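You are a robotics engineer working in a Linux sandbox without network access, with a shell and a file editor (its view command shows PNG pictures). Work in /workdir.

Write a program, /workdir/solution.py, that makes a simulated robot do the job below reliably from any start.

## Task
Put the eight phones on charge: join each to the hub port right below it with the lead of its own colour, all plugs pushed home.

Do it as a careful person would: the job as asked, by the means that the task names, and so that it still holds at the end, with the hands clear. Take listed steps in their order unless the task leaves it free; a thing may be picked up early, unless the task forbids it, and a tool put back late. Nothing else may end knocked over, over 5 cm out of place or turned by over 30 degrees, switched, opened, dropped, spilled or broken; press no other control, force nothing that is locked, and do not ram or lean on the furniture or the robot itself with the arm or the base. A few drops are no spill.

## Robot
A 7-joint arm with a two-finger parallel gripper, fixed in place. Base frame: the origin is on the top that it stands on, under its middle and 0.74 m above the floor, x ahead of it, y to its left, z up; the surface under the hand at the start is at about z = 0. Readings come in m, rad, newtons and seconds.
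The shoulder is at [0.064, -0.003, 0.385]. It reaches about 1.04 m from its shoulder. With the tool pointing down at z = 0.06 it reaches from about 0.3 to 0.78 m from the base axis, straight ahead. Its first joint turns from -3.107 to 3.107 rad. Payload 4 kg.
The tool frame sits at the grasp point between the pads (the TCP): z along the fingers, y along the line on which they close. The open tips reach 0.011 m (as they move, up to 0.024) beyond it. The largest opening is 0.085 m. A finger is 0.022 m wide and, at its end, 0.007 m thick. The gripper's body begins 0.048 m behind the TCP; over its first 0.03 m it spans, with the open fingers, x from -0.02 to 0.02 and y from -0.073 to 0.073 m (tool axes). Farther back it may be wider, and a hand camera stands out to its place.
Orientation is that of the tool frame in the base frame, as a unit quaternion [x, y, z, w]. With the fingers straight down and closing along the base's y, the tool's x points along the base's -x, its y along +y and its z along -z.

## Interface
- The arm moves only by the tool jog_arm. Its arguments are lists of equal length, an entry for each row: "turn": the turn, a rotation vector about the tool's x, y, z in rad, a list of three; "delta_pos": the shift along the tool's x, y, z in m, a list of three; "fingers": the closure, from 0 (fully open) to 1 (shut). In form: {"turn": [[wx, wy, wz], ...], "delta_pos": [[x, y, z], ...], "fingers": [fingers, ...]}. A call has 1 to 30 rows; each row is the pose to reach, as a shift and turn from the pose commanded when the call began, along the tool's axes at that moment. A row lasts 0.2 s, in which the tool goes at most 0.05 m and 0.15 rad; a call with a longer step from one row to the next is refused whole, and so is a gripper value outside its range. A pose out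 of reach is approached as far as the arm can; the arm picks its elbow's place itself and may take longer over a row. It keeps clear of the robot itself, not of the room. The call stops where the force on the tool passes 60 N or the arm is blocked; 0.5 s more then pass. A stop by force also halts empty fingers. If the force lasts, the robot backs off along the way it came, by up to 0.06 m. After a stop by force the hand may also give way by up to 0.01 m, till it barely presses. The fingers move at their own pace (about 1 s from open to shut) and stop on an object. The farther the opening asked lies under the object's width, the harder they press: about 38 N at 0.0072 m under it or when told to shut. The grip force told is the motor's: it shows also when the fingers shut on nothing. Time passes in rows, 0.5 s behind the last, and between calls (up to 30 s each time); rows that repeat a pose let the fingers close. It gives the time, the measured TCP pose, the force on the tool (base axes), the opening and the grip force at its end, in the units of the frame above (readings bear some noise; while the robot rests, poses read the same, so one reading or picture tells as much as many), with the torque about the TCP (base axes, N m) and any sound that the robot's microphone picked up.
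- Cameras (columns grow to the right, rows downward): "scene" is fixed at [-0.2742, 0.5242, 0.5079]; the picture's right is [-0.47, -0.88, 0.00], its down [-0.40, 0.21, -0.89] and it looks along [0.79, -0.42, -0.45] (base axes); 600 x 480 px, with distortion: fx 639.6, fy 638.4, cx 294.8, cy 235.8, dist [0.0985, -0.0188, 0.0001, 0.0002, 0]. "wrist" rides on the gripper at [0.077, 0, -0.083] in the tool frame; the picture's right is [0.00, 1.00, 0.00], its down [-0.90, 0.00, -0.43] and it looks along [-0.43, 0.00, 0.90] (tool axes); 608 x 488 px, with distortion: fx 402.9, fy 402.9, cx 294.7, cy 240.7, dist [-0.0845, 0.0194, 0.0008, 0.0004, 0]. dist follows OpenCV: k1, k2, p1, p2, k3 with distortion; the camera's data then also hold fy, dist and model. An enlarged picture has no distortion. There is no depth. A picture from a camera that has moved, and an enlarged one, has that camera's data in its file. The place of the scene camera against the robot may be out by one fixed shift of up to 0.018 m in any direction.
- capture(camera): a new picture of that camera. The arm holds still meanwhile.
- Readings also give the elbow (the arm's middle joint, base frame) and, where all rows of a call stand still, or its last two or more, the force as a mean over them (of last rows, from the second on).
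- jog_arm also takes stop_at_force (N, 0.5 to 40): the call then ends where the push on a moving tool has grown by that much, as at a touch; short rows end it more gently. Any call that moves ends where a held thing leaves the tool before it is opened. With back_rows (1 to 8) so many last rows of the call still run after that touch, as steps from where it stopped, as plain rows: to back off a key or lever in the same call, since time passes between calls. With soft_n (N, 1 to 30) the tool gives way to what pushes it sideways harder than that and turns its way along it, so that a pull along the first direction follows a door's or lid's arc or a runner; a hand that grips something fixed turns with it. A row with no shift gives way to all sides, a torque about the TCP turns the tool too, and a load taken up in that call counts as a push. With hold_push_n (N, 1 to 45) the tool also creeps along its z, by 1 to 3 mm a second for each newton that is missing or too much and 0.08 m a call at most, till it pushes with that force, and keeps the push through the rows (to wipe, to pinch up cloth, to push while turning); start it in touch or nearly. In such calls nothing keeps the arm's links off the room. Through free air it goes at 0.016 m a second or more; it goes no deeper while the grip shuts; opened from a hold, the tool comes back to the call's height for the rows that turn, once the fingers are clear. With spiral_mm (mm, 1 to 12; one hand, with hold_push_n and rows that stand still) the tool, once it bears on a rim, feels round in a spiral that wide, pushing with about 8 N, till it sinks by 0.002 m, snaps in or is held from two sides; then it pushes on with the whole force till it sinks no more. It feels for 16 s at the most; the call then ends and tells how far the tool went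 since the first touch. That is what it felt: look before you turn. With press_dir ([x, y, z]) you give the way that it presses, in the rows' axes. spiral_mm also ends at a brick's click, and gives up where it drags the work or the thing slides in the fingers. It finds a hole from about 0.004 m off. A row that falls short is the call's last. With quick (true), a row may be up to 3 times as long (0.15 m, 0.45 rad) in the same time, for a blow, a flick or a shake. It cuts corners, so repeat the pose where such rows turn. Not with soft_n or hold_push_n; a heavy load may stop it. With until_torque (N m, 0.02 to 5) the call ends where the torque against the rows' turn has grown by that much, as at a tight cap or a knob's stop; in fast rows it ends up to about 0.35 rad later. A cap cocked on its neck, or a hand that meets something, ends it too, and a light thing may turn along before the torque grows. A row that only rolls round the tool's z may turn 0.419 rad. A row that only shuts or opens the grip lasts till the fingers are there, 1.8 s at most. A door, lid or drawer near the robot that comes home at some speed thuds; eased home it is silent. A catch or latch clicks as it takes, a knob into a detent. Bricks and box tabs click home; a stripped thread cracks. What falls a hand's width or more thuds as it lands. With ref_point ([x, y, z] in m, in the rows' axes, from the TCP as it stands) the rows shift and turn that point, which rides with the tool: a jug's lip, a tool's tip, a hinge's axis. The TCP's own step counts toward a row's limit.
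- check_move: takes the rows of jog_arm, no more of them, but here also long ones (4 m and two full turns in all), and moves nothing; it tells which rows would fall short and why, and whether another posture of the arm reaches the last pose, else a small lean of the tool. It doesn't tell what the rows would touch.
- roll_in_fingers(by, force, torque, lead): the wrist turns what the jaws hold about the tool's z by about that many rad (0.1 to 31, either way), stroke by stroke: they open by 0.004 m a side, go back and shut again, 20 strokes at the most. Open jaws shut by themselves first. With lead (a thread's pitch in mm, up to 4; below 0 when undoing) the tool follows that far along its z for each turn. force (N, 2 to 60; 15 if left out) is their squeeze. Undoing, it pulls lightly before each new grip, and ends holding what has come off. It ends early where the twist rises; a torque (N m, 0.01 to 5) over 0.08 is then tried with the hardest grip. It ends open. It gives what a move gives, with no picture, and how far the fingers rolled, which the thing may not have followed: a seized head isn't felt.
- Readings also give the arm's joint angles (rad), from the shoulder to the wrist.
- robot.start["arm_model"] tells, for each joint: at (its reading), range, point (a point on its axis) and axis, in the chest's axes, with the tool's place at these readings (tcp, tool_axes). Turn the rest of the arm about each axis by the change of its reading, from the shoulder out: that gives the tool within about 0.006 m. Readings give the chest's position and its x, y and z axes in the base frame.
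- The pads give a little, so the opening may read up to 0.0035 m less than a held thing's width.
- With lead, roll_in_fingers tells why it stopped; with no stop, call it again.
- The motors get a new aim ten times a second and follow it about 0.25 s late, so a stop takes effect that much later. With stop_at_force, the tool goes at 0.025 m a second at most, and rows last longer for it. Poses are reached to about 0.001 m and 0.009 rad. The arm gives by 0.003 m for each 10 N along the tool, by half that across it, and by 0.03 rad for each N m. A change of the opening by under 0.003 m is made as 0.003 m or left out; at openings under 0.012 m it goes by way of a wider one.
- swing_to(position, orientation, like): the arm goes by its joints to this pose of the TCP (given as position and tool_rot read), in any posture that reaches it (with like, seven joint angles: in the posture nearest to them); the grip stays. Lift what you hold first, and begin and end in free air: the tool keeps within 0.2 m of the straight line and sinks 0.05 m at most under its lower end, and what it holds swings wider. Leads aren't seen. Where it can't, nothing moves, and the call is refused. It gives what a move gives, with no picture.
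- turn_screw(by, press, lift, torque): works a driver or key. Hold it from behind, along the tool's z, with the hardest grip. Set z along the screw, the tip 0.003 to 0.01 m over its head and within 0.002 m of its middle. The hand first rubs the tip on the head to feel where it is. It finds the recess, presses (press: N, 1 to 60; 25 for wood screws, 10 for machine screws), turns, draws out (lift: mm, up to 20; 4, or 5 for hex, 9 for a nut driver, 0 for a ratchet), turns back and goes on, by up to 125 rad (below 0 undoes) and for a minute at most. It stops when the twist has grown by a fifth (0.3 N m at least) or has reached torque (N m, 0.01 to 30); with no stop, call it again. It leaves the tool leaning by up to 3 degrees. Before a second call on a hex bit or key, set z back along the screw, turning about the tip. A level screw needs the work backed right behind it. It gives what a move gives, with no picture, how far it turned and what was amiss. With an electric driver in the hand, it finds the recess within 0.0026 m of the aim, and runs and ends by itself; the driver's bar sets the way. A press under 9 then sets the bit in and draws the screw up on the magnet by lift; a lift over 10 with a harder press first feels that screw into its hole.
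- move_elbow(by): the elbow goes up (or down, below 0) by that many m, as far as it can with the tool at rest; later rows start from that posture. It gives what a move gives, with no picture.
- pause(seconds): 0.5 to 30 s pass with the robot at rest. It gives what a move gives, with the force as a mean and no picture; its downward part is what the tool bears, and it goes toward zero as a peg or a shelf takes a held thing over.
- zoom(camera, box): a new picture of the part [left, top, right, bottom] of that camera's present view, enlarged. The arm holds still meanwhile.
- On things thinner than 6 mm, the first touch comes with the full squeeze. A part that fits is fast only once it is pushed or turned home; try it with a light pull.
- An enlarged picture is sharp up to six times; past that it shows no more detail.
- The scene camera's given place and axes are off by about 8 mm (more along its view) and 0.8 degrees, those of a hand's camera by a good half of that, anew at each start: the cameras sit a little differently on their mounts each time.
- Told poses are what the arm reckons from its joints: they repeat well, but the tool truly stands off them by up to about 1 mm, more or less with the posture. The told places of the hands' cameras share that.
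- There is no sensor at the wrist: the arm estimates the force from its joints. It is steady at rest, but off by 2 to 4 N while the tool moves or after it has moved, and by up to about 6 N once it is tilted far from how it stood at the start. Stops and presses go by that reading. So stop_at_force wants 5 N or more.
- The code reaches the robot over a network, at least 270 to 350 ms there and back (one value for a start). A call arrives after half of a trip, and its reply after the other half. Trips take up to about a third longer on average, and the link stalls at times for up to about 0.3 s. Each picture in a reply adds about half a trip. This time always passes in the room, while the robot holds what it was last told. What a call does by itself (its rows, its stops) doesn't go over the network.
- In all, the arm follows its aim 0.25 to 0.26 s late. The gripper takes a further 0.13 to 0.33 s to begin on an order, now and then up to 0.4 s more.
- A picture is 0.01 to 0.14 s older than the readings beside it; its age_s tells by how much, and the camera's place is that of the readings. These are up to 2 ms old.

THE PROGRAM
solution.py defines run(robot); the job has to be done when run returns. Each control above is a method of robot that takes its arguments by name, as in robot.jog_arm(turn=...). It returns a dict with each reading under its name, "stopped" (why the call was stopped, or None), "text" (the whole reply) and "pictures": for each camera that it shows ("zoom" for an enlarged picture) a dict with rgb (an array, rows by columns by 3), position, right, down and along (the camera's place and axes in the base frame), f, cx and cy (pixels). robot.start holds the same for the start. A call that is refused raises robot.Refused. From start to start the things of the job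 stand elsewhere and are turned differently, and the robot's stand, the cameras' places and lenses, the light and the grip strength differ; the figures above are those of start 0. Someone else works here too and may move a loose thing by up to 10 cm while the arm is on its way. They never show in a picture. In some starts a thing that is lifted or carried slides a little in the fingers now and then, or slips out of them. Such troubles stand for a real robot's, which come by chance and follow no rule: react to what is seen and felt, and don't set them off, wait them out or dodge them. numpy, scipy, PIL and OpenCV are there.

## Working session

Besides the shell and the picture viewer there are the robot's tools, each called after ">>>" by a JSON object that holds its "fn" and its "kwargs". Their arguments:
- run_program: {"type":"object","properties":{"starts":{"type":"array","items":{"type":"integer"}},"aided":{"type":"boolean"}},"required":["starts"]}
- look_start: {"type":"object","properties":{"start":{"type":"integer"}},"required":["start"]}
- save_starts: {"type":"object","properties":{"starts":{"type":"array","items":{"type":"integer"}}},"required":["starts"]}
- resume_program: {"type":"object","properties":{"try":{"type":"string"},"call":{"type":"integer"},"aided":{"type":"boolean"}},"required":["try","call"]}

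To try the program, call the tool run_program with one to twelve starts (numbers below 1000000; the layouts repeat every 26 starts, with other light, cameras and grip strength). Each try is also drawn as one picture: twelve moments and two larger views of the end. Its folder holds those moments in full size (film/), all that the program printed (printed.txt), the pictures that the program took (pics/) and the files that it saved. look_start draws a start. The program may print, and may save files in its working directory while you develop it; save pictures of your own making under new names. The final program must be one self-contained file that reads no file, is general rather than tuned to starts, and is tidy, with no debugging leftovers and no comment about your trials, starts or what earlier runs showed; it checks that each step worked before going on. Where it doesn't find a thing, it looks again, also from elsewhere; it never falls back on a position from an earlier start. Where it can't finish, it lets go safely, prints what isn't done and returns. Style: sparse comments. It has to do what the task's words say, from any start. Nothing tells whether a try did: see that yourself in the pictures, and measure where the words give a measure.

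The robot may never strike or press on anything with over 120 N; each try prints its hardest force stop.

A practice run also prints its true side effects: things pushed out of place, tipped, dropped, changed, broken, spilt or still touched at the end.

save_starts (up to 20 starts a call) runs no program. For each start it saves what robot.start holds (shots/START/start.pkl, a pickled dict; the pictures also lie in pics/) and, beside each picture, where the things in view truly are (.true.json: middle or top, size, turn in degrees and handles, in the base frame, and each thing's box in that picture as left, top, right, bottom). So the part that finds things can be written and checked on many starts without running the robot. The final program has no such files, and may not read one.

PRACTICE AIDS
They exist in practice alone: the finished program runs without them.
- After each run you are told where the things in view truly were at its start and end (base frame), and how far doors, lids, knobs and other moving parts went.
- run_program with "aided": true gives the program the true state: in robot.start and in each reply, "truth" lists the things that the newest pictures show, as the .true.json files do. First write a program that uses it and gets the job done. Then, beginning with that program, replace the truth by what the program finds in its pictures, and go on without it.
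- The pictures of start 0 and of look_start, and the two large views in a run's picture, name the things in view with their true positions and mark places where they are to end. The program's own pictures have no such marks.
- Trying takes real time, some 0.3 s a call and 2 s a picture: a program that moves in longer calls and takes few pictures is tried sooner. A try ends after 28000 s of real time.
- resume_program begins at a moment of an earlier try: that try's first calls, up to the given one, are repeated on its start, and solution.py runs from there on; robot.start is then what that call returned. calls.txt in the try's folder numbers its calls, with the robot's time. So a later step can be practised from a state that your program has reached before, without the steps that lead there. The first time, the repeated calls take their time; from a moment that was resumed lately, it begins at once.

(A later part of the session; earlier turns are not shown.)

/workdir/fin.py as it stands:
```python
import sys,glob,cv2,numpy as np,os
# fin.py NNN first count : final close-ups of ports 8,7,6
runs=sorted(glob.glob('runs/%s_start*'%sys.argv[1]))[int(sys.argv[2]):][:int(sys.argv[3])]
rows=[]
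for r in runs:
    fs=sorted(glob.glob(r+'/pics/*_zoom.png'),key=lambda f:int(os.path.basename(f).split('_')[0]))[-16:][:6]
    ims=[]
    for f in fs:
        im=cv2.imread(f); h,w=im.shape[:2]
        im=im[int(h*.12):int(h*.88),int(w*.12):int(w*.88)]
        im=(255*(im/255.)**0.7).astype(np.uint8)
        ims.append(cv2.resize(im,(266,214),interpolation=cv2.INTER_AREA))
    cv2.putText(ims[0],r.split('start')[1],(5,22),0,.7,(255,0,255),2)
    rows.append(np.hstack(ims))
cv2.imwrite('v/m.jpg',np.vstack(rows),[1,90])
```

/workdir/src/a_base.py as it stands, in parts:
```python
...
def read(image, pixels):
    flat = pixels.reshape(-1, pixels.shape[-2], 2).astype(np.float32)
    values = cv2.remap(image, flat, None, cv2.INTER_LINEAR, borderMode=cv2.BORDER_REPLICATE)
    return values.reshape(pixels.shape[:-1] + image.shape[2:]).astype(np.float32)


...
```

>>> {"fn": "run_program", "kwargs": {"starts": [398,399,400,401,402,403,404,405,406,407,408,409]}}

```text
start 398: the program ran to its end; ended at 1204 s after 695 calls; force stops 0; side effects: none; picture: runs/062_start398/film.png
truly, at the start (base frame, m): red charging lead middle [0.327, 0.121, 0.002]; wide red plug middle [0.286, 0.18, 0.004], turned 22.0 degrees; small red plug middle [0.318, 0.192, 0.004], turned 20.0 degrees; yellow charging lead middle [0.518, 0.154, 0.002]; wide yellow plug middle [0.493, 0.223, 0.004], turned 7.0 degrees; small yellow plug middle [0.527, 0.225, 0.004], turned 7.0 degrees; blue charging lead middle [0.217, 0.133, 0.002]; wide blue plug middle [0.211, 0.205, 0.004], turned -9.0 degrees; small blue plug middle [0.245, 0.199, 0.004], turned -9.0 degrees; white charging lead middle [0.362, 0.177, 0.002]; wide white plug middle [0.352, 0.249, 0.004],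 turned -6.0 degrees; small white plug middle [0.386, 0.244, 0.004], turned -6.0 degrees; green charging lead middle [0.649, 0.129, 0.003]; wide green plug middle [0.632, 0.199, 0.004], turned 1.0 degrees; small green plug middle [0.666, 0.198, 0.004], turned 0.0 degrees; purple charging lead middle [0.743, 0.195, 0.002]
truly, at the end (base frame, m): red charging lead middle [0.269, 0.27, 0.047]; wide red plug middle [0.247, 0.292, 0.032], turned 0.0 degrees; small red plug middle [0.247, 0.345, 0.079], turned 0.0 degrees; yellow charging lead middle [0.336, 0.272, 0.044]; wide yellow plug middle [0.313, 0.292, 0.032], turned 0.0 degrees; small yellow plug middle [0.313, 0.345, 0.079], turned 0.0 degrees; blue charging lead middle [0.402, 0.27, 0.048]; wide blue plug middle [0.379, 0.292, 0.032], turned 0.0 degrees; small blue plug middle [0.379, 0.345, 0.079], turned 0.0 degrees; white charging lead middle [0.468, 0.273, 0.044]; wide white plug middle [0.445, 0.292, 0.032], turned 0.0 degrees; small white plug middle [0.445, 0.345, 0.079], turned 0.0 degrees; green charging lead middle [0.536, 0.268, 0.046]; wide green plug middle [0.511, 0.292, 0.032], turned 0.0 degrees; small green plug middle [0.511, 0.345, 0.079], turned 0.0 degrees; purple charging lead middle [0.6, 0.274, 0.042]
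All phones are on charge.

start 399: the program ran to its end; ended at 1240 s after 746 calls; force stops 0; side effects: none; picture: runs/062_start399/film.png
truly, at the start (base frame, m): red charging lead middle [0.369, 0.203, 0.002]; wide red plug middle [0.34, 0.269, 0.004], turned 10.0 degrees; small red plug middle [0.373, 0.274, 0.004], turned 10.0 degrees; yellow charging lead middle [0.574, 0.191, 0.002]; wide yellow plug middle [0.545, 0.258, 0.004], turned 10.0 degrees; small yellow plug middle [0.579, 0.262, 0.004], turned 10.0 degrees; blue charging lead middle [0.273, 0.239, 0.002]; wide blue plug middle [0.261, 0.311, 0.004], turned -4.0 degrees; small blue plug middle [0.295, 0.307, 0.004], turned -4.0 degrees; white charging lead middle [0.436, 0.237, 0.002]; wide white plug middle [0.409, 0.305, 0.004], turned 8.0 degrees; small white plug middle [0.443, 0.308, 0.004], turned 8.0 degrees; green charging lead middle [0.692, 0.167, 0.002]; wide green plug middle [0.699, 0.239, 0.004], turned -19.0 degrees; small green plug middle [0.731, 0.227, 0.004], turned -19.0 degrees; purple charging lead middle [0.759, 0.225, 0.002]
truly, at the end (base frame, m): red charging lead middle [0.318, 0.316, 0.048]; wide red plug middle [0.297, 0.342, 0.031], turned -1.0 degrees; small red plug middle [0.297, 0.395, 0.079], turned 0.0 degrees; yellow charging lead middle [0.387, 0.324, 0.045]; wide yellow plug middle [0.363, 0.342, 0.032], turned 0.0 degrees; small yellow plug middle [0.364, 0.395, 0.079], turned 0.0 degrees; blue charging lead middle [0.452, 0.322, 0.045]; wide blue plug middle [0.429, 0.342, 0.032], turned 0.0 degrees; small blue plug middle [0.429, 0.395, 0.079], turned 0.0 degrees; white charging lead middle [0.518, 0.321, 0.044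]; wide white plug middle [0.495, 0.342, 0.032], turned 0.0 degrees; small white plug middle [0.495, 0.395, 0.079], turned 0.0 degrees; green charging lead middle [0.584, 0.315, 0.048]; wide green plug middle [0.561, 0.342, 0.032], turned 0.0 degrees; small green plug middle [0.561, 0.395, 0.079], turned 0.0 degrees; purple charging lead middle [0.65, 0.324, 0.044]
All phones are on charge.

start 400: the program ran to its end; ended at 1160 s after 725 calls; force stops 0; side effects: none; picture: runs/062_start400/film.png
truly, at the start (base frame, m): red charging lead middle [0.287, -0.142, 0.002]; wide red plug middle [0.323, -0.079, 0.004], turned -43.0 degrees; small red plug middle [0.347, -0.103, 0.004], turned -43.0 degrees; yellow charging lead middle [0.5, -0.226, 0.002]; wide yellow plug middle [0.536, -0.163, 0.004], turned -43.0 degrees; small yellow plug middle [0.56, -0.187, 0.004], turned -43.0 degrees; blue charging lead middle [0.314, -0.051, 0.002]; wide blue plug middle [0.368, -0.007, 0.004], turned -59.0 degrees; small blue plug middle [0.385, -0.037, 0.004], turned -60.0 degrees; white charging lead middle [0.363, -0.134, 0.002]; wide white plug middle [0.414, -0.082, 0.004], turned -58.0 degrees; small white plug middle [0.431, -0.111, 0.004], turned -58.0 degrees; green charging lead middle [0.491, -0.367, 0.002]; wide green plug middle [0.523, -0.302, 0.004], turned -40.0 degrees; small green plug middle [0.548, -0.325, 0.004], turned -40.0 degrees; purple charging lead middle [0.599, -0.408, 0.002]
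truly, at the end (base frame, m): red charging lead middle [0.386, 0.003, 0.046]; wide red plug middle [0.381, 0.032, 0.032], turned -45.0 degrees; small red plug middle [0.419, 0.069, 0.079], turned -45.0 degrees; yellow charging lead middle [0.431, -0.045, 0.044]; wide yellow plug middle [0.428, -0.015, 0.032], turned -45.0 degrees; small yellow plug middle [0.466, 0.023, 0.079], turned -45.0 degrees; blue charging lead middle [0.462, -0.097, 0.051]; wide blue plug middle [0.475, -0.062, 0.032], turned -45.0 degrees; small blue plug middle [0.512, -0.024, 0.079], turned -45.0 degrees; white charging lead middle [0.52, -0.142, 0.047]; wide white plug middle [0.521, -0.108, 0.032], turned -45.0 degrees; small white plug middle [0.559, -0.071, 0.079], turned -45.0 degrees; green charging lead middle [0.571, -0.184, 0.044]; wide green plug middle [0.568, -0.155, 0.032], turned -45.0 degrees; small green plug middle [0.606, -0.117, 0.079], turned -45.0 degrees; purple charging lead middle [0.617, -0.232, 0.041]
All phones are on charge.

start 401: the program ran to its end; ended at 1256 s after 732 calls; force stops 0; side effects: none; picture: runs/062_start401/film.png
truly, at the start (base frame, m): red charging lead middle [0.341, 0.151, 0.002]; wide red plug middle [0.339, 0.223, 0.004], turned -11.0 degrees; small red plug middle [0.372, 0.215, 0.004], turned -11.0 degrees; yellow charging lead middle [0.574, 0.169, 0.002]; wide yellow plug middle [0.546, 0.236, 0.004], turned 9.0 degrees; small yellow plug middle [0.58, 0.24, 0.004], turned 9.0 degrees; blue charging lead middle [0.278, 0.168, 0.002]; wide blue plug middle [0.26, 0.238, 0.004], turned 2.0 degrees; small blue plug middle [0.294, 0.238, 0.004], turned 2.0 degrees; white charging lead middle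 [0.412, 0.214, 0.002]; wide white plug middle [0.39, 0.283, 0.004], turned 4.0 degrees; small white plug middle [0.424, 0.284, 0.004], turned 4.0 degrees; green charging lead middle [0.682, 0.144, 0.002]; wide green plug middle [0.686, 0.217, 0.004], turned -16.0 degrees; small green plug middle [0.718, 0.206, 0.004], turned -16.0 degrees; purple charging lead middle [0.746, 0.227, 0.002]
truly, at the end (base frame, m): red charging lead middle [0.321, 0.325, 0.047]; wide red plug middle [0.297, 0.342, 0.032], turned 0.0 degrees; small red plug middle [0.297, 0.395, 0.079], turned 0.0 degrees; yellow charging lead middle [0.387, 0.326, 0.045]; wide yellow plug middle [0.363, 0.342, 0.032], turned 0.0 degrees; small yellow plug middle [0.363, 0.395, 0.079], turned 0.0 degrees; blue charging lead middle [0.452, 0.326, 0.046]; wide blue plug middle [0.429, 0.342, 0.032], turned 0.0 degrees; small blue plug middle [0.429, 0.395, 0.079], turned 0.0 degrees; white charging lead middle [0.518, 0.325, 0.045]; wide white plug middle [0.495, 0.342, 0.032], turned 0.0 degrees; small white plug middle [0.495, 0.395, 0.079], turned 0.0 degrees; green charging lead middle [0.584, 0.323, 0.045]; wide green plug middle [0.561, 0.342, 0.032], turned 0.0 degrees; small green plug middle [0.56, 0.395, 0.079], turned 0.0 degrees; purple charging lead middle [0.65, 0.329, 0.049]
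Setback at port 1: stopped in row 8: the held thing left the tool; the commanded pose is now the measured one
All phones are on charge.

start 402: the program ran to its end; ended at 1247 s after 753 calls; force stops 0; side effects: none; picture: runs/062_start402/film.png
truly, at the start (base frame, m): red charging lead middle [0.36, 0.151, 0.002]; wide red plug middle [0.341, 0.22, 0.004], turned 2.0 degrees; small red plug middle [0.375, 0.22, 0.004], turned 2.0 degrees; yellow charging lead middle [0.551, 0.177, 0.002]; wide yellow plug middle [0.546, 0.25, 0.004], turned -10.0 degrees; small yellow plug middle [0.579, 0.243, 0.004], turned -10.0 degrees; blue charging lead middle [0.263, 0.136, 0.002]; wide blue plug middle [0.268, 0.208, 0.004], turned -18.0 degrees; small blue plug middle [0.3, 0.196, 0.004], turned -18.0 degrees; white charging lead middle [0.404, 0.234, 0.002]; wide white plug middle [0.361, 0.293, 0.004], turned 23.0 degrees; small white plug middle [0.393, 0.305, 0.004], turned 23.0 degrees; green charging lead middle [0.696, 0.237, 0.002]; wide green plug middle [0.682, 0.308, 0.004], turned -2.0 degrees; small green plug middle [0.716, 0.305, 0.004], turned -2.0 degrees; purple charging lead middle [0.758, 0.216, 0.002]
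truly, at the end (base frame, m): red charging lead middle [0.319, 0.317, 0.049]; wide red plug middle [0.297, 0.342, 0.032], turned 0.0 degrees; small red plug middle [0.297, 0.395, 0.079], turned 0.0 degrees; yellow charging lead middle [0.386, 0.325, 0.045]; wide yellow plug middle [0.363, 0.342, 0.032], turned 0.0 degrees; small yellow plug middle [0.363, 0.395, 0.079], turned 0.0 degrees; blue charging lead middle [0.45, 0.311, 0.051]; wide blue plug middle [0.429, 0.342, 0.032], turned 0.0 degrees; small blue plug middle [0.429, 0.395, 0.079], turned 0.0 degrees; white charging lead middle [0.517, 0.321, 0.044]; wide white plug middle [0.495, 0.342, 0.032], turned 0.0 degrees; small white plug middle [0.495, 0.395, 0.079], turned 0.0 degrees; green charging lead middle [0.584, 0.322, 0.044]; wide green plug middle [0.561, 0.342, 0.032], turned 0.0 degrees; small green plug middle [0.561, 0.395, 0.079], turned 0.0 degrees; purple charging lead middle [0.65, 0.325, 0.046]
Setback at port 4: stopped in row 14: the held thing left the tool; the commanded pose is now the measured one
Setback at port 4: stopped in row 9: the held thing left the tool; the commanded pose is now the measured one
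All phones are on charge.

start 403: the program ran to its end; ended at 1234 s after 752 calls; force stops 0; side effects: none; picture: runs/062_start403/film.png
truly, at the start (base frame, m): red charging lead middle [0.267, 0.153, 0.002]; wide red plug middle [0.287, 0.222, 0.004], turned -30.0 degrees; small red plug middle [0.316, 0.204, 0.004], turned -30.0 degrees; yellow charging lead middle [0.528, 0.222, 0.002]; wide yellow plug middle [0.494, 0.286, 0.004], turned 15.0 degrees; small yellow plug middle [0.527, 0.293, 0.004], turned 14.0 degrees; blue charging lead middle [0.27, 0.235, 0.002]; wide blue plug middle [0.276, 0.298, 0.004], turned -1.0 degrees; small blue plug middle [0.31, 0.296, 0.004], turned -2.0 degrees; white charging lead middle [0.381, 0.18, 0.002]; wide white plug middle [0.363, 0.25, 0.004], turned 1.0 degrees; small white plug middle [0.397, 0.25, 0.004], turned 1.0 degrees; green charging lead middle [0.668, 0.146, 0.002]; wide green plug middle [0.638, 0.212, 0.004], turned 11.0 degrees; small green plug middle [0.672, 0.217, 0.004], turned 11.0 degrees; purple charging lead middle [0.725, 0.13, 0.002]
truly, at the end (base frame, m): red charging lead middle [0.269, 0.318, 0.047]; wide red plug middle [0.247, 0.342, 0.032], turned 0.0 degrees; small red plug middle [0.247, 0.395, 0.079], turned 0.0 degrees; yellow charging lead middle [0.336, 0.324, 0.044]; wide yellow plug middle [0.313, 0.342, 0.032], turned 0.0 degrees; small yellow plug middle [0.314, 0.395, 0.079], turned 0.0 degrees; blue charging lead middle [0.367, 0.306, 0.058]; wide blue plug middle [0.379, 0.342, 0.032], turned 0.0 degrees; small blue plug middle [0.38, 0.395, 0.079], turned 0.0 degrees; white charging lead middle [0.469, 0.316, 0.047]; wide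 white plug middle [0.445, 0.342, 0.032], turned 0.0 degrees; small white plug middle [0.445, 0.395, 0.079], turned 0.0 degrees; green charging lead middle [0.534, 0.324, 0.045]; small green plug middle [0.511, 0.395, 0.079], turned 0.0 degrees; small purple plug middle [0.577, 0.395, 0.079], turned 0.0 degrees; small orange plug middle [0.643, 0.395, 0.079], turned 0.0 degrees
Setback at port 7: stopped in row 25: the held thing left the tool; the commanded pose is now the measured one
All phones are on charge.

start 404: the program ran to its end; ended at 1171 s after 724 calls; force stops 0; side effects: none; picture: runs/062_start404/film.png
truly, at the start (base frame, m): red charging lead middle [0.292, 0.198, 0.002]; wide red plug middle [0.287, 0.269, 0.004], turned -9.0 degrees; small red plug middle [0.32, 0.263, 0.004], turned -9.0 degrees; yellow charging lead middle [0.511, 0.212, 0.002]; wide yellow plug middle [0.494, 0.282, 0.004], turned 0.0 degrees; small yellow plug middle [0.528, 0.281, 0.004], turned 0.0 degrees; blue charging lead middle [0.221, 0.131, 0.002]; wide blue plug middle [0.206, 0.202, 0.004], turned -1.0 degrees; small blue plug middle [0.24, 0.2, 0.004], turned -1.0 degrees; white charging lead middle [0.36, 0.194, 0.002]; wide white plug middle [0.358, 0.266, 0.004], turned -12.0 degrees; small white plug middle [0.391, 0.258, 0.004], turned -12.0 degrees; green charging lead middle [0.622, 0.167, 0.002]; wide green plug middle [0.64, 0.237, 0.004], turned -27.0 degrees; small green plug middle [0.669, 0.221, 0.004], turned -27.0 degrees; purple charging lead middle [0.708, 0.228, 0.002]
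truly, at the end (base frame, m): red charging lead middle [0.271, 0.323, 0.047]; wide red plug middle [0.247, 0.342, 0.032], turned 0.0 degrees; small red plug middle [0.247, 0.395, 0.079], turned 0.0 degrees; yellow charging lead middle [0.336, 0.325, 0.045]; wide yellow plug middle [0.313, 0.342, 0.032], turned 0.0 degrees; small yellow plug middle [0.313, 0.395, 0.079], turned 0.0 degrees; blue charging lead middle [0.403, 0.324, 0.045]; wide blue plug middle [0.379, 0.342, 0.032], turned 0.0 degrees; small blue plug middle [0.379, 0.395, 0.079], turned 0.0 degrees; white charging lead middle [0.468, 0.322, 0.045]; wide white plug middle [0.445, 0.342, 0.032], turned 0.0 degrees; small white plug middle [0.445, 0.395, 0.079], turned 0.0 degrees; green charging lead middle [0.534, 0.323, 0.044]; wide green plug middle [0.511, 0.342, 0.032], turned 0.0 degrees; small green plug middle [0.511, 0.395, 0.079], turned 0.0 degrees; purple charging lead middle [0.599, 0.321, 0.043]
All phones are on charge.

start 405: the program ran to its end; ended at 1243 s after 738 calls; force stops 0; side effects: none; picture: runs/062_start405/film.png
truly, at the start (base frame, m): red charging lead middle [0.296, 0.166, 0.003]; wide red plug middle [0.292, 0.238, 0.005], turned -9.0 degrees; small red plug middle [0.32, 0.231, 0.004], turned -7.0 degrees; yellow charging lead middle [0.495, 0.239, 0.002]; wide yellow plug middle [0.499, 0.312, 0.004], turned -17.0 degrees; small yellow plug middle [0.531, 0.301, 0.004], turned -17.0 degrees; blue charging lead middle [0.212, 0.232, 0.002]; wide blue plug middle [0.205, 0.303, 0.004], turned -7.0 degrees; small blue plug middle [0.238, 0.298, 0.004], turned -7.0 degrees; white charging lead middle [0.295, 0.233, 0.002];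 wide white plug middle [0.285, 0.304, 0.004], turned -7.0 degrees; small white plug middle [0.32, 0.302, 0.004], turned -8.0 degrees; green charging lead middle [0.645, 0.226, 0.002]; wide green plug middle [0.635, 0.298, 0.004], turned -5.0 degrees; small green plug middle [0.669, 0.293, 0.004], turned -5.0 degrees; purple charging lead middle [0.733, 0.122, 0.002]
truly, at the end (base frame, m): red charging lead middle [0.271, 0.325, 0.044]; wide red plug middle [0.247, 0.342, 0.032], turned 0.0 degrees; small red plug middle [0.247, 0.395, 0.079], turned 0.0 degrees; yellow charging lead middle [0.338, 0.317, 0.041]; wide yellow plug middle [0.313, 0.342, 0.032], turned 0.0 degrees; small yellow plug middle [0.314, 0.395, 0.079], turned 0.0 degrees; blue charging lead middle [0.402, 0.322, 0.045]; wide blue plug middle [0.379, 0.342, 0.032], turned 0.0 degrees; small blue plug middle [0.379, 0.395, 0.079], turned 0.0 degrees; white charging lead middle [0.47, 0.326, 0.046]; wide white plug middle [0.445, 0.342, 0.032], turned 0.0 degrees; small white plug middle [0.445, 0.395, 0.079], turned 0.0 degrees; green charging lead middle [0.533, 0.321, 0.043]; wide green plug middle [0.511, 0.342, 0.032], turned 0.0 degrees; small green plug middle [0.511, 0.395, 0.079], turned 0.0 degrees; purple charging lead middle [0.6, 0.326, 0.046]
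All phones are on charge.

start 406: the program ran to its end; ended at 1145 s after 712 calls; force stops 0; side effects: none; picture: runs/062_start406/film.png
truly, at the start (base frame, m): red charging lead middle [0.349, 0.213, 0.002]; wide red plug middle [0.337, 0.285, 0.004], turned -4.0 degrees; small red plug middle [0.371, 0.281, 0.004], turned -4.0 degrees; yellow charging lead middle [0.575, 0.246, 0.006]; wide yellow plug middle [0.547, 0.313, 0.004], turned 8.0 degrees; small yellow plug middle [0.581, 0.316, 0.004], turned 8.0 degrees; blue charging lead middle [0.253, 0.154, 0.002]; wide blue plug middle [0.256, 0.226, 0.004], turned -16.0 degrees; small blue plug middle [0.288, 0.215, 0.004], turned -16.0 degrees; white charging lead middle [0.418, 0.195, 0.002]; wide white plug middle [0.404, 0.266, 0.004], turned -3.0 degrees; small white plug middle [0.438, 0.263, 0.004], turned -3.0 degrees; green charging lead middle [0.708, 0.241, 0.002]; wide green plug middle [0.689, 0.311, 0.004], turned 1.0 degrees; small green plug middle [0.723, 0.311, 0.004], turned 1.0 degrees; purple charging lead middle [0.786, 0.232, 0.002]
truly, at the end (base frame, m): red charging lead middle [0.324, 0.332, 0.048]; wide red plug middle [0.297, 0.342, 0.032], turned 0.0 degrees; small red plug middle [0.297, 0.395, 0.079], turned 0.0 degrees; yellow charging lead middle [0.383, 0.309, 0.051]; wide yellow plug middle [0.363, 0.342, 0.031], turned -2.0 degrees; small yellow plug middle [0.363, 0.395, 0.079], turned 0.0 degrees; blue charging lead middle [0.45, 0.311, 0.051]; wide blue plug middle [0.429, 0.342, 0.032], turned 0.0 degrees; small blue plug middle [0.429, 0.395, 0.079], turned 0.0 degrees; white charging lead middle [0.518, 0.321, 0.045];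 wide white plug middle [0.495, 0.342, 0.032], turned 0.0 degrees; small white plug middle [0.495, 0.395, 0.079], turned 0.0 degrees; green charging lead middle [0.584, 0.323, 0.044]; wide green plug middle [0.561, 0.342, 0.032], turned 0.0 degrees; small green plug middle [0.561, 0.395, 0.079], turned 0.0 degrees; purple charging lead middle [0.65, 0.327, 0.047]
All phones are on charge.

start 407: the program ran to its end; ended at 1091 s after 687 calls; force stops 0; side effects: none; picture: runs/062_start407/film.png
truly, at the start (base frame, m): red charging lead middle [0.342, 0.189, 0.002]; wide red plug middle [0.331, 0.261, 0.004], turned -4.0 degrees; small red plug middle [0.365, 0.257, 0.004], turned -4.0 degrees; yellow charging lead middle [0.575, 0.165, 0.002]; wide yellow plug middle [0.544, 0.231, 0.004], turned 12.0 degrees; small yellow plug middle [0.577, 0.237, 0.004], turned 12.0 degrees; blue charging lead middle [0.265, 0.242, 0.002]; wide blue plug middle [0.25, 0.313, 0.004], turned -2.0 degrees; small blue plug middle [0.284, 0.311, 0.004], turned -2.0 degrees; white charging lead middle [0.449, 0.143, 0.002]; wide white plug middle [0.422, 0.21, 0.004], turned 9.0 degrees; small white plug middle [0.455, 0.214, 0.004], turned 9.0 degrees; green charging lead middle [0.701, 0.135, 0.002]; wide green plug middle [0.675, 0.203, 0.004], turned 7.0 degrees; small green plug middle [0.709, 0.206, 0.004], turned 7.0 degrees; purple charging lead middle [0.745, 0.237, 0.002]
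truly, at the end (base frame, m): red charging lead middle [0.319, 0.32, 0.047]; wide red plug middle [0.297, 0.342, 0.032], turned 0.0 degrees; small red plug middle [0.297, 0.395, 0.079], turned 0.0 degrees; yellow charging lead middle [0.386, 0.322, 0.044]; wide yellow plug middle [0.363, 0.342, 0.032], turned 0.0 degrees; small yellow plug middle [0.363, 0.395, 0.079], turned 0.0 degrees; blue charging lead middle [0.452, 0.321, 0.047]; wide blue plug middle [0.429, 0.342, 0.032], turned 0.0 degrees; small blue plug middle [0.43, 0.395, 0.079], turned 0.0 degrees; white charging lead middle [0.517, 0.321, 0.044]; wide white plug middle [0.495, 0.342, 0.032], turned 0.0 degrees; small white plug middle [0.495, 0.395, 0.079], turned 0.0 degrees; green charging lead middle [0.583, 0.322, 0.044]; wide green plug middle [0.561, 0.342, 0.032], turned 0.0 degrees; small green plug middle [0.561, 0.395, 0.079], turned 0.0 degrees; purple charging lead middle [0.65, 0.324, 0.045]
All phones are on charge.

start 408: the program ran to its end; ended at 1271 s after 805 calls; force stops 0; side effects: none; picture: runs/062_start408/film.png
truly, at the start (base frame, m): red charging lead middle [0.273, -0.075, 0.002]; wide red plug middle [0.311, -0.013, 0.004], turned -45.0 degrees; small red plug middle [0.334, -0.039, 0.004], turned -45.0 degrees; yellow charging lead middle [0.467, -0.209, 0.002]; wide yellow plug middle [0.49, -0.141, 0.004], turned -33.0 degrees; small yellow plug middle [0.518, -0.16, 0.004], turned -33.0 degrees; blue charging lead middle [0.176, -0.046, 0.002]; wide blue plug middle [0.234, -0.002, 0.004], turned -66.0 degrees; small blue plug middle [0.246, -0.034, 0.004], turned -66.0 degrees; white charging lead middle [0.344, -0.068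, 0.002]; wide white plug middle [0.375, -0.002, 0.004], turned -41.0 degrees; small white plug middle [0.4, -0.025, 0.004], turned -41.0 degrees; green charging lead middle [0.492, -0.351, 0.003]; wide green plug middle [0.525, -0.285, 0.004], turned -39.0 degrees; small green plug middle [0.549, -0.308, 0.004], turned -39.0 degrees; purple charging lead middle [0.514, -0.431, 0.002]
truly, at the end (base frame, m): red charging lead middle [0.343, 0.034, 0.048]; wide red plug middle [0.346, 0.067, 0.031], turned -45.0 degrees; small red plug middle [0.384, 0.104, 0.079], turned -45.0 degrees; yellow charging lead middle [0.395, -0.009, 0.043]; wide yellow plug middle [0.393, 0.02, 0.032], turned -45.0 degrees; small yellow plug middle [0.43, 0.058, 0.079], turned -45.0 degrees; blue charging lead middle [0.443, -0.056, 0.046]; wide blue plug middle [0.439, -0.026, 0.032], turned -45.0 degrees; small blue plug middle [0.477, 0.012, 0.079], turned -45.0 degrees; white charging lead middle [0.494, -0.1, 0.049]; wide white plug middle [0.486, -0.073, 0.032], turned -45.0 degrees; small white plug middle [0.523, -0.035, 0.079], turned -45.0 degrees; green charging lead middle [0.535, -0.15, 0.045]; wide green plug middle [0.532, -0.119, 0.032], turned -45.0 degrees; small green plug middle [0.57, -0.082, 0.079], turned -45.0 degrees; purple charging lead middle [0.581, -0.196, 0.044]
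Setback at port 3: stopped in row 7: the held thing left the tool; the commanded pose is now the measured one
Setback at port 8: stopped in row 7: the held thing left the tool; the commanded pose is now the measured one
All phones are on charge.

start 409: the program ran to its end; ended at 1465 s after 897 calls; force stops 0; side effects: none; picture: runs/062_start409/film.png
truly, at the start (base frame, m): red charging lead middle [0.356, 0.153, 0.003]; wide red plug middle [0.325, 0.216, 0.004], turned 14.0 degrees; small red plug middle [0.351, 0.225, 0.004], turned 17.0 degrees; yellow charging lead middle [0.559, 0.232, 0.002]; wide yellow plug middle [0.544, 0.303, 0.004], turned -2.0 degrees; small yellow plug middle [0.578, 0.301, 0.004], turned -2.0 degrees; blue charging lead middle [0.355, 0.239, 0.004]; wide blue plug middle [0.31, 0.297, 0.004], turned 27.0 degrees; small blue plug middle [0.337, 0.305, 0.004], turned 28.0 degrees; white charging lead middle [0.401, 0.233, 0.005]; wide white plug middle [0.383, 0.298, 0.004], turned -2.0 degrees; small white plug middle [0.413, 0.306, 0.004], turned 4.0 degrees; green charging lead middle [0.688, 0.145, 0.002]; wide green plug middle [0.685, 0.217, 0.004], turned -11.0 degrees; small green plug middle [0.718, 0.209, 0.004], turned -11.0 degrees; purple charging lead middle [0.783, 0.184, 0.002]
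truly, at the end (base frame, m): red charging lead middle [0.321, 0.322, 0.047]; wide red plug middle [0.297, 0.342, 0.032], turned 0.0 degrees; small red plug middle [0.298, 0.395, 0.079], turned 0.0 degrees; yellow charging lead middle [0.386, 0.324, 0.044]; wide yellow plug middle [0.363, 0.342, 0.032], turned 0.0 degrees; small yellow plug middle [0.363, 0.395, 0.079], turned 0.0 degrees; blue charging lead middle [0.45, 0.315, 0.041]; wide blue plug middle [0.429, 0.342, 0.032], turned 0.0 degrees; small blue plug middle [0.429, 0.395, 0.079], turned 0.0 degrees; white charging lead middle [0.519, 0.325, 0.043]; wide white plug middle [0.495, 0.342, 0.032], turned 0.0 degrees; small white plug middle [0.495, 0.395, 0.079], turned 0.0 degrees; green charging lead middle [0.583, 0.321, 0.044]; wide green plug middle [0.561, 0.342, 0.032], turned 0.0 degrees; small green plug middle [0.561, 0.395, 0.079], turned 0.0 degrees; purple charging lead middle [0.649, 0.324, 0.044]
All phones are on charge.
```

```bash
cd /workdir && python3 fin.py 062 0 6 && cp v/m.jpg v/m1.jpg && python3 fin.py 062 6 6 && cp v/m.jpg v/m2.jpg && python3 - <<'E'
import glob,os,cv2,numpy as np
def z(r): return sorted(glob.glob('runs/062_start%d/pics/*_zoom.png'%r),key=lambda f:int(os.path.basename(f).split('_')[0]))[-16:]
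ims=[]
for r,i,t in ((403,6,'403 port5 wide'),(406,12,'406 port2 wide'),(399,14,'399 port1 wide'),(406,14,'406 port1 wide')):
    im=cv2.resize(cv2.imread(z(r)[i]),(400,320),interpolation=cv2.INTER_AREA); cv2.putText(im,t,(5,20),0,.6,(255,0,255),2); ims.append(im)
cv2.imwrite('v/m3.jpg',np.hstack(ims),[1,92])
E
```

```text
(no output)
```

View /workdir/v/m1.jpg

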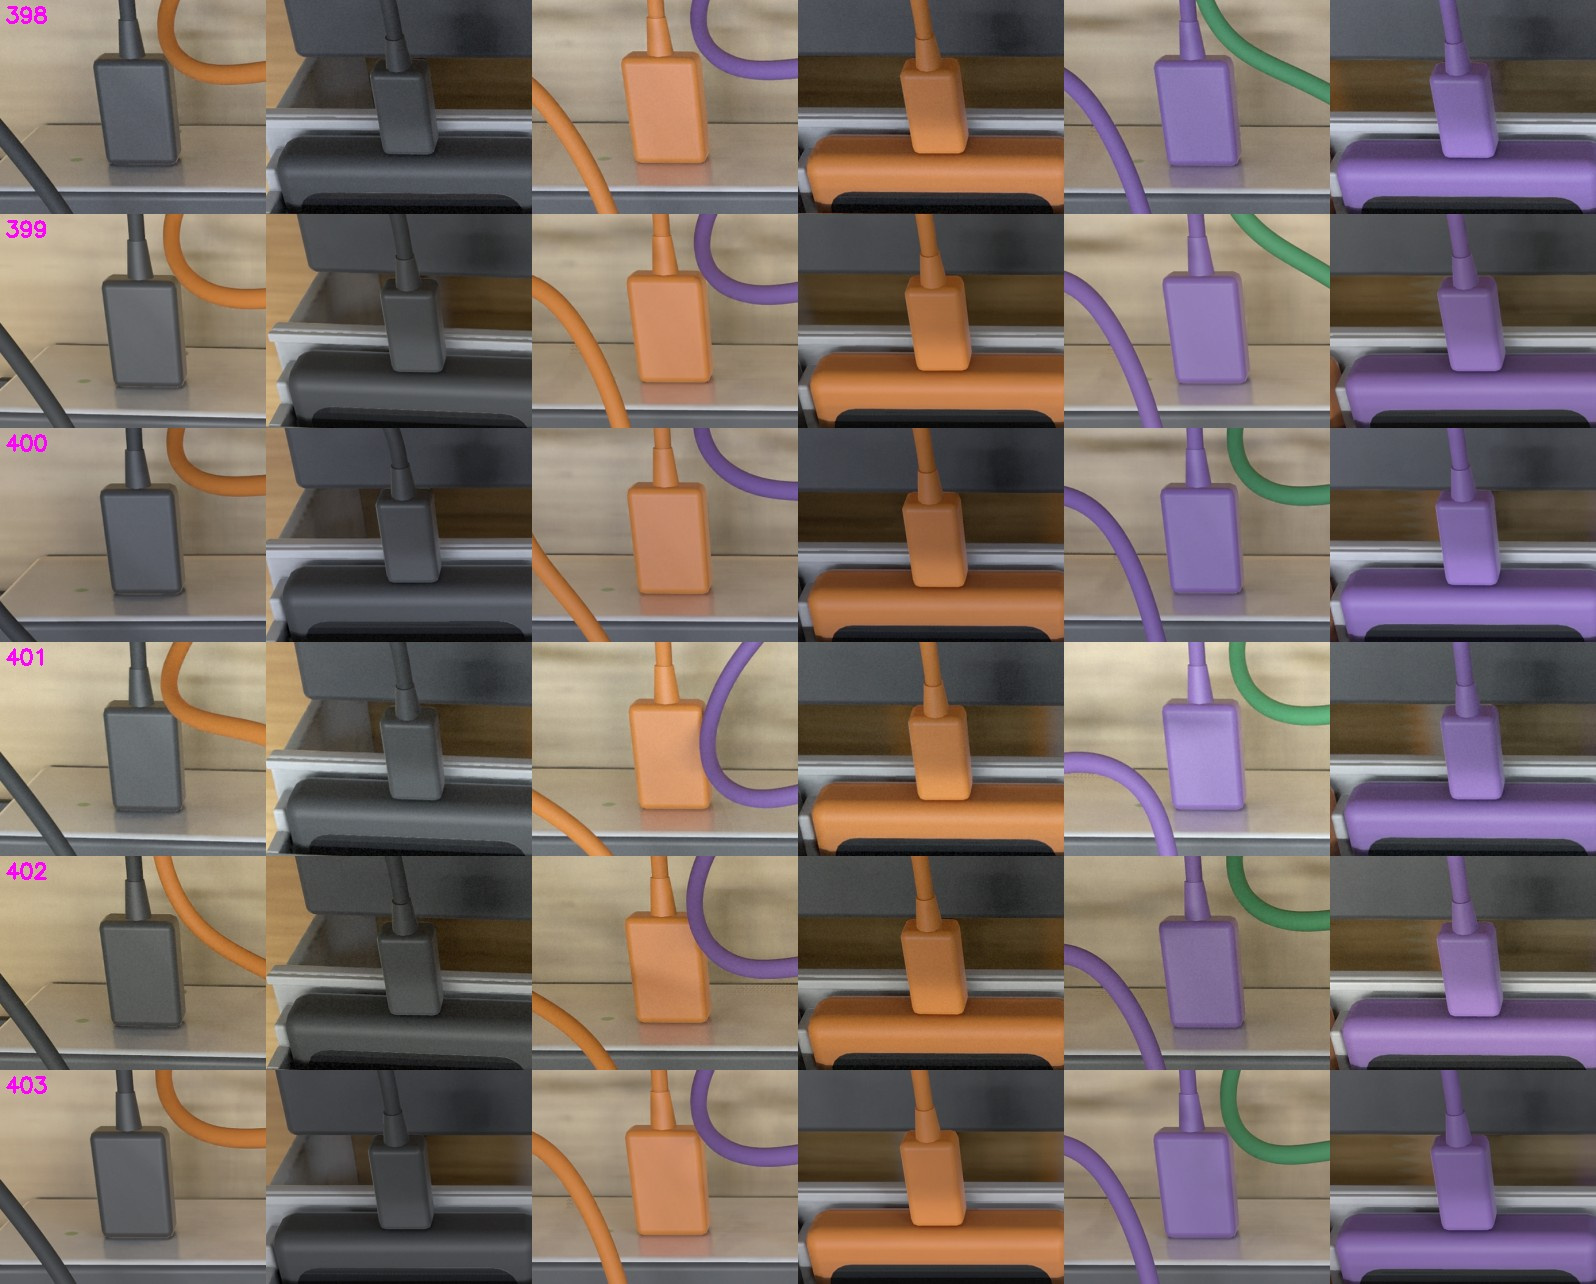

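View /workdir/v/m2.jpg

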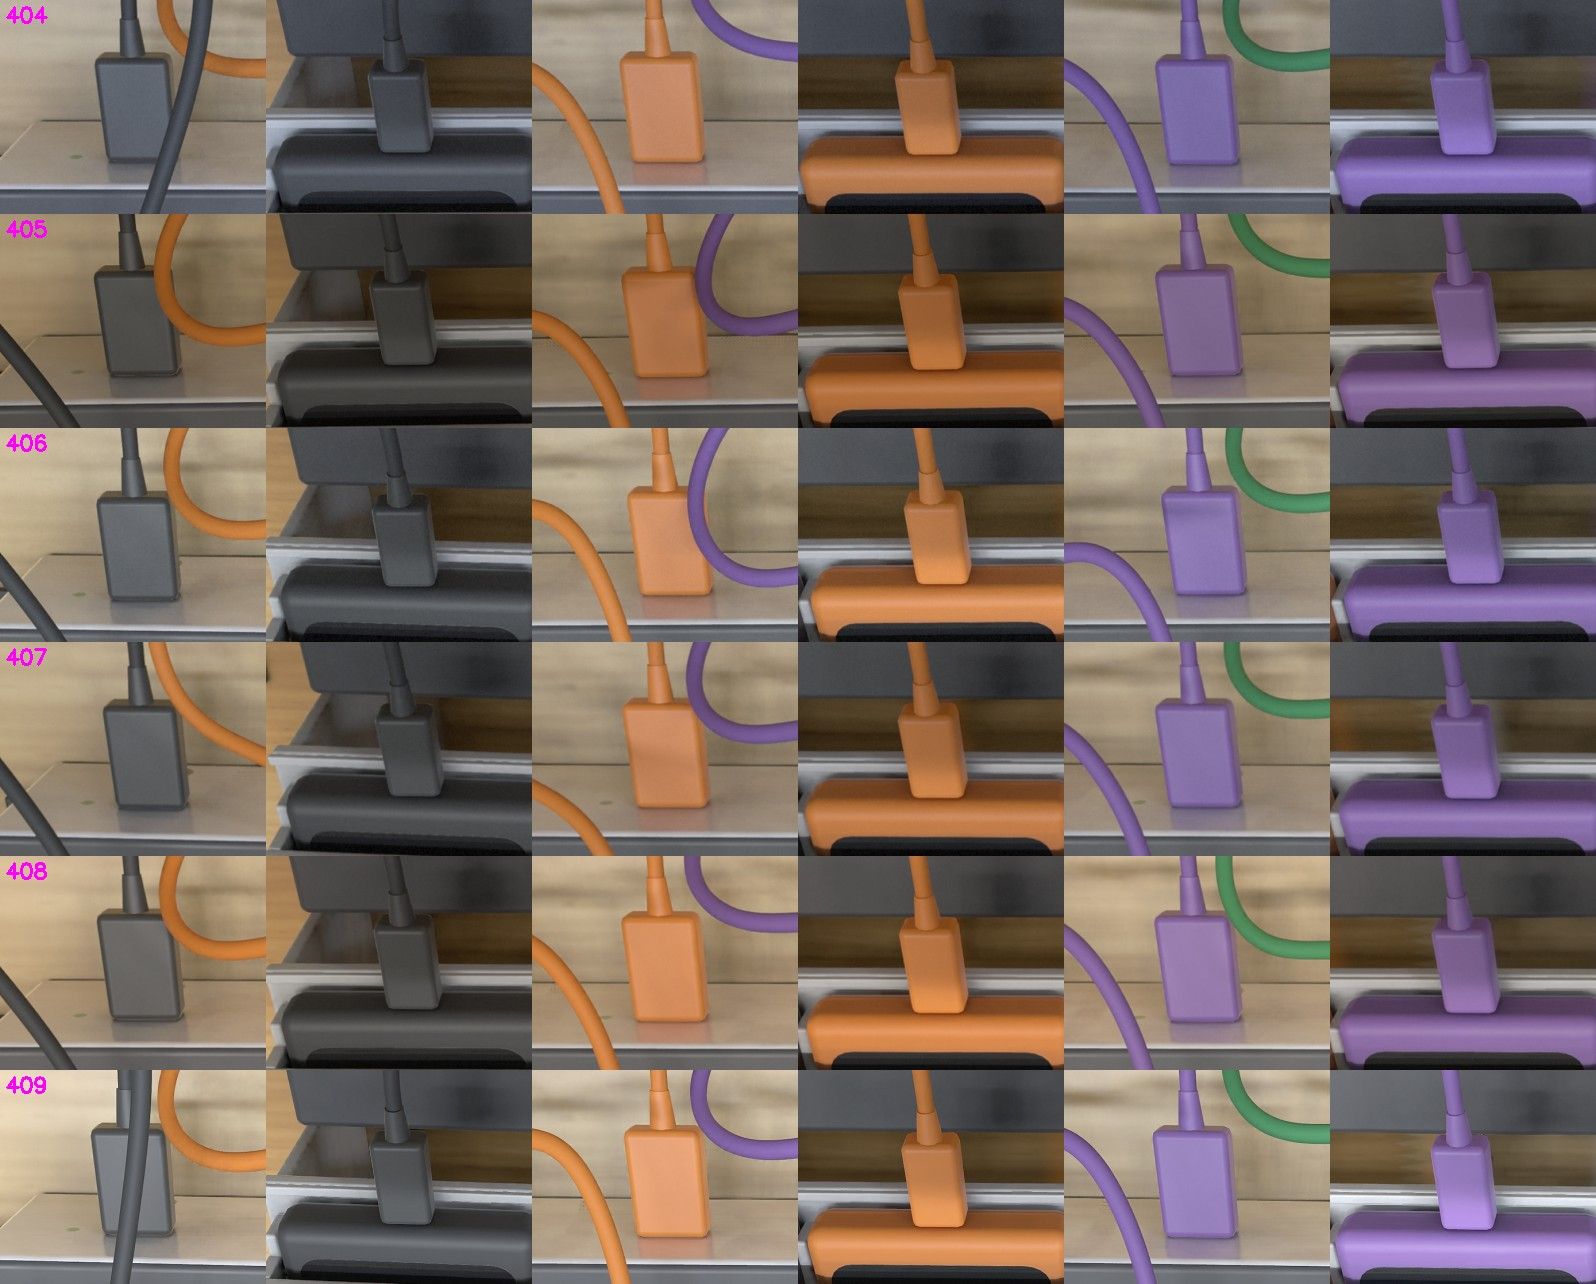

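View /workdir/v/m3.jpg

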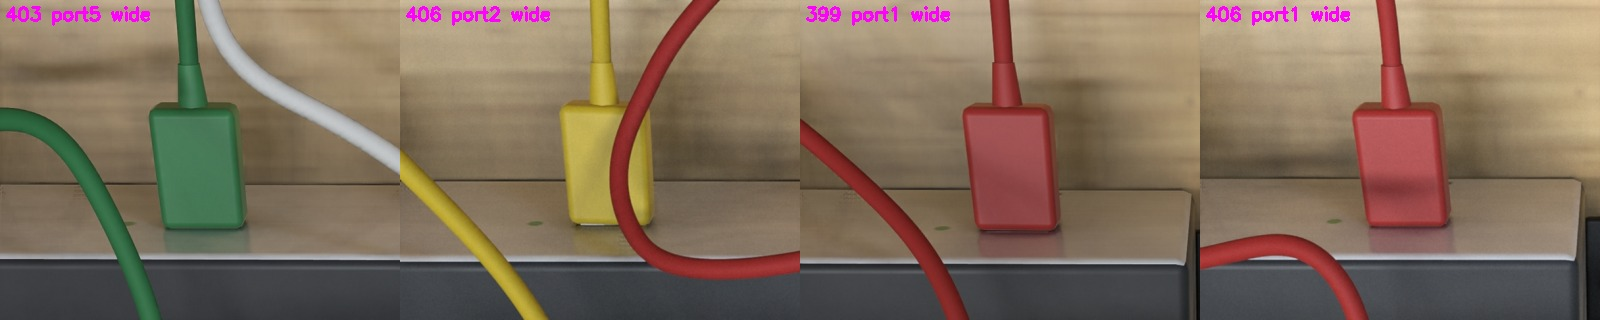

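```bash
cd /workdir && ls runs/062_start406 | head; head -3 runs/062_start406/calls.txt; grep -c . runs/062_start406/calls.txt; cat recal.py; grep -h "pop" runs/04[5-9]*/log.txt runs/05[0-3]*/log.txt 2>/dev/null | wc -l; ls runs/062_start406/pics/*.png | xargs -n1 basename | sort -n | sed -n 1,90p | tr '\n' ' '
```

```text
calls.txt
film
film.png
pics
printed.txt
solution.py
1 12.4 s swing_to
2 12.7 s capture
3 16.8 s jog_arm
712
"""recal.py RUN : rebuild the calibration of a final-build run from its saved pictures"""
import sys,glob,json,os,pickle,cv2,numpy as np
import importlib.util
spec=importlib.util.spec_from_file_location('S','keep/final054.py'); S=importlib.util.module_from_spec(spec); spec.loader.exec_module(S)
from scipy.spatial.transform import Rotation as R
run=sys.argv[1]; s=int(run.split('start')[1])
st=pickle.load(open('shots/%d/start.pkl'%s,'rb'))
w=st['pictures']['wrist']; A0=R.from_quat(st['tool_rot']).as_matrix()
C=A0.T@np.column_stack([w[k] for k in('right','down','along')]); c=A0.T@(np.array(w['position'])-st['position'])
num=lambda f:int(os.path.basename(f).split('_')[0])
fs=sorted([f for f in glob.glob('runs/%s/pics/*.png'%run) if num(f)>0],key=num)
calls=[l.split() for l in open('runs/%s/calls.txt'%run)]
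pc=[int(l[0]) for l in calls if l[3] in('capture','zoom')]
assert len(pc)==len(fs),(len(pc),len(fs))
json.dump({num(f):n for f,n in zip(fs,pc)},open('runs/%s/map.json'%run,'w'))
class Fake:
    start=st; Refused=Exception; i=0
    def load(s):
        p=json.load(open(fs[s.i][:-3]+'json')); p['rgb']=cv2.imread(fs[s.i])[:,:,::-1].copy()
        for k in('position','right','down','along'): p[k]=np.array(p[k])
        A=R.from_matrix(np.column_stack([p[k] for k in('right','down','along')])@C.T)
        return dict(st,position=p['position']-A.as_matrix()@c,tool_rot=A.as_quat(),stopped=None,pictures={'wrist':p})
    def swing_to(s,**k): return s.load()
    jog_arm=swing_to
    def capture(s,**k): o=s.load(); s.i+=1; return o
arm=S.Arm(Fake()); ports,colours=S.survey(arm)
d=pickle.load(open('res047.pkl','rb')); d[s]=dict(frame=(arm.frame.origin,arm.frame.yaw),mount=arm.mount_error,ports=ports,colours=colours)
pickle.dump(d,open('res047.pkl','wb')); print(d[s]['frame'],d[s]['mount'],arm.robot.i)
74
000_scene.png 000_wrist.png 003_wrist.png 005_wrist.png 008_wrist.png 010_wrist.png 012_wrist.png 015_wrist.png 017_wrist.png 019_wrist.png 022_wrist.png 024_wrist.png 026_wrist.png 029_wrist.png 033_wrist.png 035_wrist.png 038_wrist.png 040_wrist.png 042_wrist.png 046_wrist.png 064_wrist.png 066_wrist.png 068_wrist.png 071_wrist.png 073_wrist.png 077_wrist.png 091_wrist.png 093_wrist.png 095_wrist.png 098_wrist.png 100_wrist.png 103_wrist.png 104_zoom.png 106_zoom.png 116_zoom.png 130_zoom.png 132_wrist.png 134_wrist.png 135_zoom.png 137_zoom.png 144_zoom.png 159_zoom.png 160_zoom.png 164_wrist.png 167_wrist.png 169_wrist.png 171_wrist.png 173_wrist.png 175_wrist.png 188_wrist.png 190_wrist.png 192_wrist.png 194_wrist.png 196_wrist.png 199_wrist.png 200_zoom.png 202_zoom.png 211_zoom.png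 225_zoom.png 227_wrist.png 229_wrist.png 230_zoom.png 232_zoom.png 239_zoom.png 254_zoom.png 255_zoom.png 257_zoom.png 258_zoom.png 262_wrist.png 264_wrist.png 266_wrist.png 269_wrist.png 271_wrist.png 273_wrist.png 274_zoom.png 276_zoom.png 285_zoom.png 298_zoom.png 300_wrist.png 302_wrist.png 303_zoom.png 305_zoom.png 312_zoom.png 325_zoom.png 326_zoom.png 328_zoom.png 329_zoom.png 334_wrist.png 336_wrist.png 338_wrist.png 
```

```bash
cd /workdir && python3 - <<'E'
import glob,os,cv2,numpy as np
r='runs/062_start406/pics/'
last=sorted(glob.glob(r+'*_zoom.png'),key=lambda f:int(os.path.basename(f).split('_')[0]))[-16:][12]
ims=[]
for f in (r+'225_zoom.png',r+'254_zoom.png',r+'328_zoom.png',last):
    im=cv2.imread(f); h,w=im.shape[:2]; im=im[int(h*.2):int(h*.85),int(w*.25):int(w*.75)]
    im=cv2.resize(im,(400,416),interpolation=cv2.INTER_CUBIC); cv2.putText(im,os.path.basename(f),(5,20),0,.6,(255,0,255),2); ims.append(im)
cv2.imwrite('v/m3.jpg',np.hstack(ims),[1,92])
E
sed -n 195,220p runs/062_start406/calls.txt | tr '\n' ';'; echo; python3 - <<'E'
# in dev logs: pushes that ended without a snap, and pops heard outside an unplug
import glob,re
n=nosnap=0; pops=[]
for f in sorted(glob.glob('/workdir/runs/0[345]*/log.txt')):
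    b=int(f.split('/')[-2][:3])
    if b not in (34,35,37,44,45,46,48,49,50,51): continue
    L=open(f).read().split('\n'); 
    for i,l in enumerate(L):
        if ' sight ' in l:
            j=i+1; seg=[]
            while j<len(L) and 'inspect' not in L[j] and 'SETBACK' not in L[j]: seg.append(L[j]); j+=1
            n+=1
            if j<len(L) and 'inspect' in L[j] and not any('snap' in s for s in seg): nosnap+=1; print(f.split('/')[-2], L[i][:40], '|', [s for s in seg if 'push' in s][-1][:70], '|', L[j])
        if 'pop' in l and not any('unplug' in x for x in L[max(0,i-6):i]): pops.append((f.split('/')[-2],l[:60]))
print(n,nosnap); print(len(pops),pops[:20])
E
```

```text
195 344.0 s jog_arm;196 344.4 s capture;197 344.9 s zoom;198 347.3 s jog_arm;199 347.6 s zoom;200 349.9 s jog_arm;201 351.6 s jog_arm;202 353.9 s jog_arm;203 356.7 s jog_arm;204 358.1 s jog_arm;205 358.4 s zoom;206 360.1 s jog_arm;207 361.3 s jog_arm;208 362.9 s jog_arm;209 364.2 s jog_arm;210 365.4 s jog_arm;211 366.7 s jog_arm;212 368.0 s jog_arm;213 369.4 s jog_arm;214 370.6 s jog_arm;215 372.3 s jog_arm;216 374.3 s jog_arm;217 375.6 s jog_arm;218 377.4 s jog_arm;219 377.8 s zoom;220 378.3 s zoom;
034_start208 [875|249] sight [0.2 0.  0.1] 0.4012 | [895|249]   push 28 27.5000 0.4000 False [-1.  2.] [0.1 0.5] | [902|250] inspect 7 [5.0, -1000.0]
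034_start230 [814|237] sight [0.2 0.  0.4] 0.3504 | [822|237]   push 25 21.2000 -1.5000 False [-1.8  2.2] [-0.7  0.9] | [829|238] inspect 7 [1.5, -1000.0]
035_start266 [1496|416] sight [0.  0.  0.5] 0.6484 | [1505|416]   push 28 26.5000 0.8000 False [-1.   4.6] [ 1.1 -2.5] | [1512|417] inspect 7 [4.5, -1000.0]
035_start272 [714|199] sight [-0.1  0.   0.1] 0.3519 | [722|199]   push 25 25.3000 -1.0000 False [-0.8  2.8] [-0.4  0.2] | [729|200] inspect 7 [-1000.0, -1000.0]
037_start297 [546|155] sight [-0.1  0.   0.2] 0.1513 | [559|155]   push 21 15.6000 -4.4000 False [-0.5  3.7] [-4.1 -0.6] | [566|156] inspect 6 [4.8, -1000.0]
037_start311 [1157|352] sight [-0.3  0.   0.7] 0.3545 | [1165|352]   push 25 23.1000 -2.2000 False [-0.9  2.7] [ 2.5 -2.3] | [1172|353] inspect 7 [2.0, -1000.0]
037_start311 [1340|397] sight [ 0.  0. -0.] 0.6706 | [1348|397]   push 25 17.8000 -4.1000 False [-1.2  4.5] [-2.  -1.3] | [1356|399] inspect 7 [-2.0, -0.2]
037_start311 [2333|700] sight [0.2 0.  0.6] 0.1519 | [2340|700]   push 21 18.1000 -1.8000 False [-0.9  1.4] [-0.8  0.5] | [2347|701] inspect 6 [0.7, -1000.0]
1232 8
4 [('034_start230', "[593|177]   ! jog_arm None ['heard: pop']"), ('037_start311', "[1179|353]   ! jog_arm None ['heard: pop']"), ('037_start311', "[1684|491]   ! jog_arm None ['heard: pop']"), ('051_start340', "[257|29]   ! jog_arm None ['heard: pop']")]
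```

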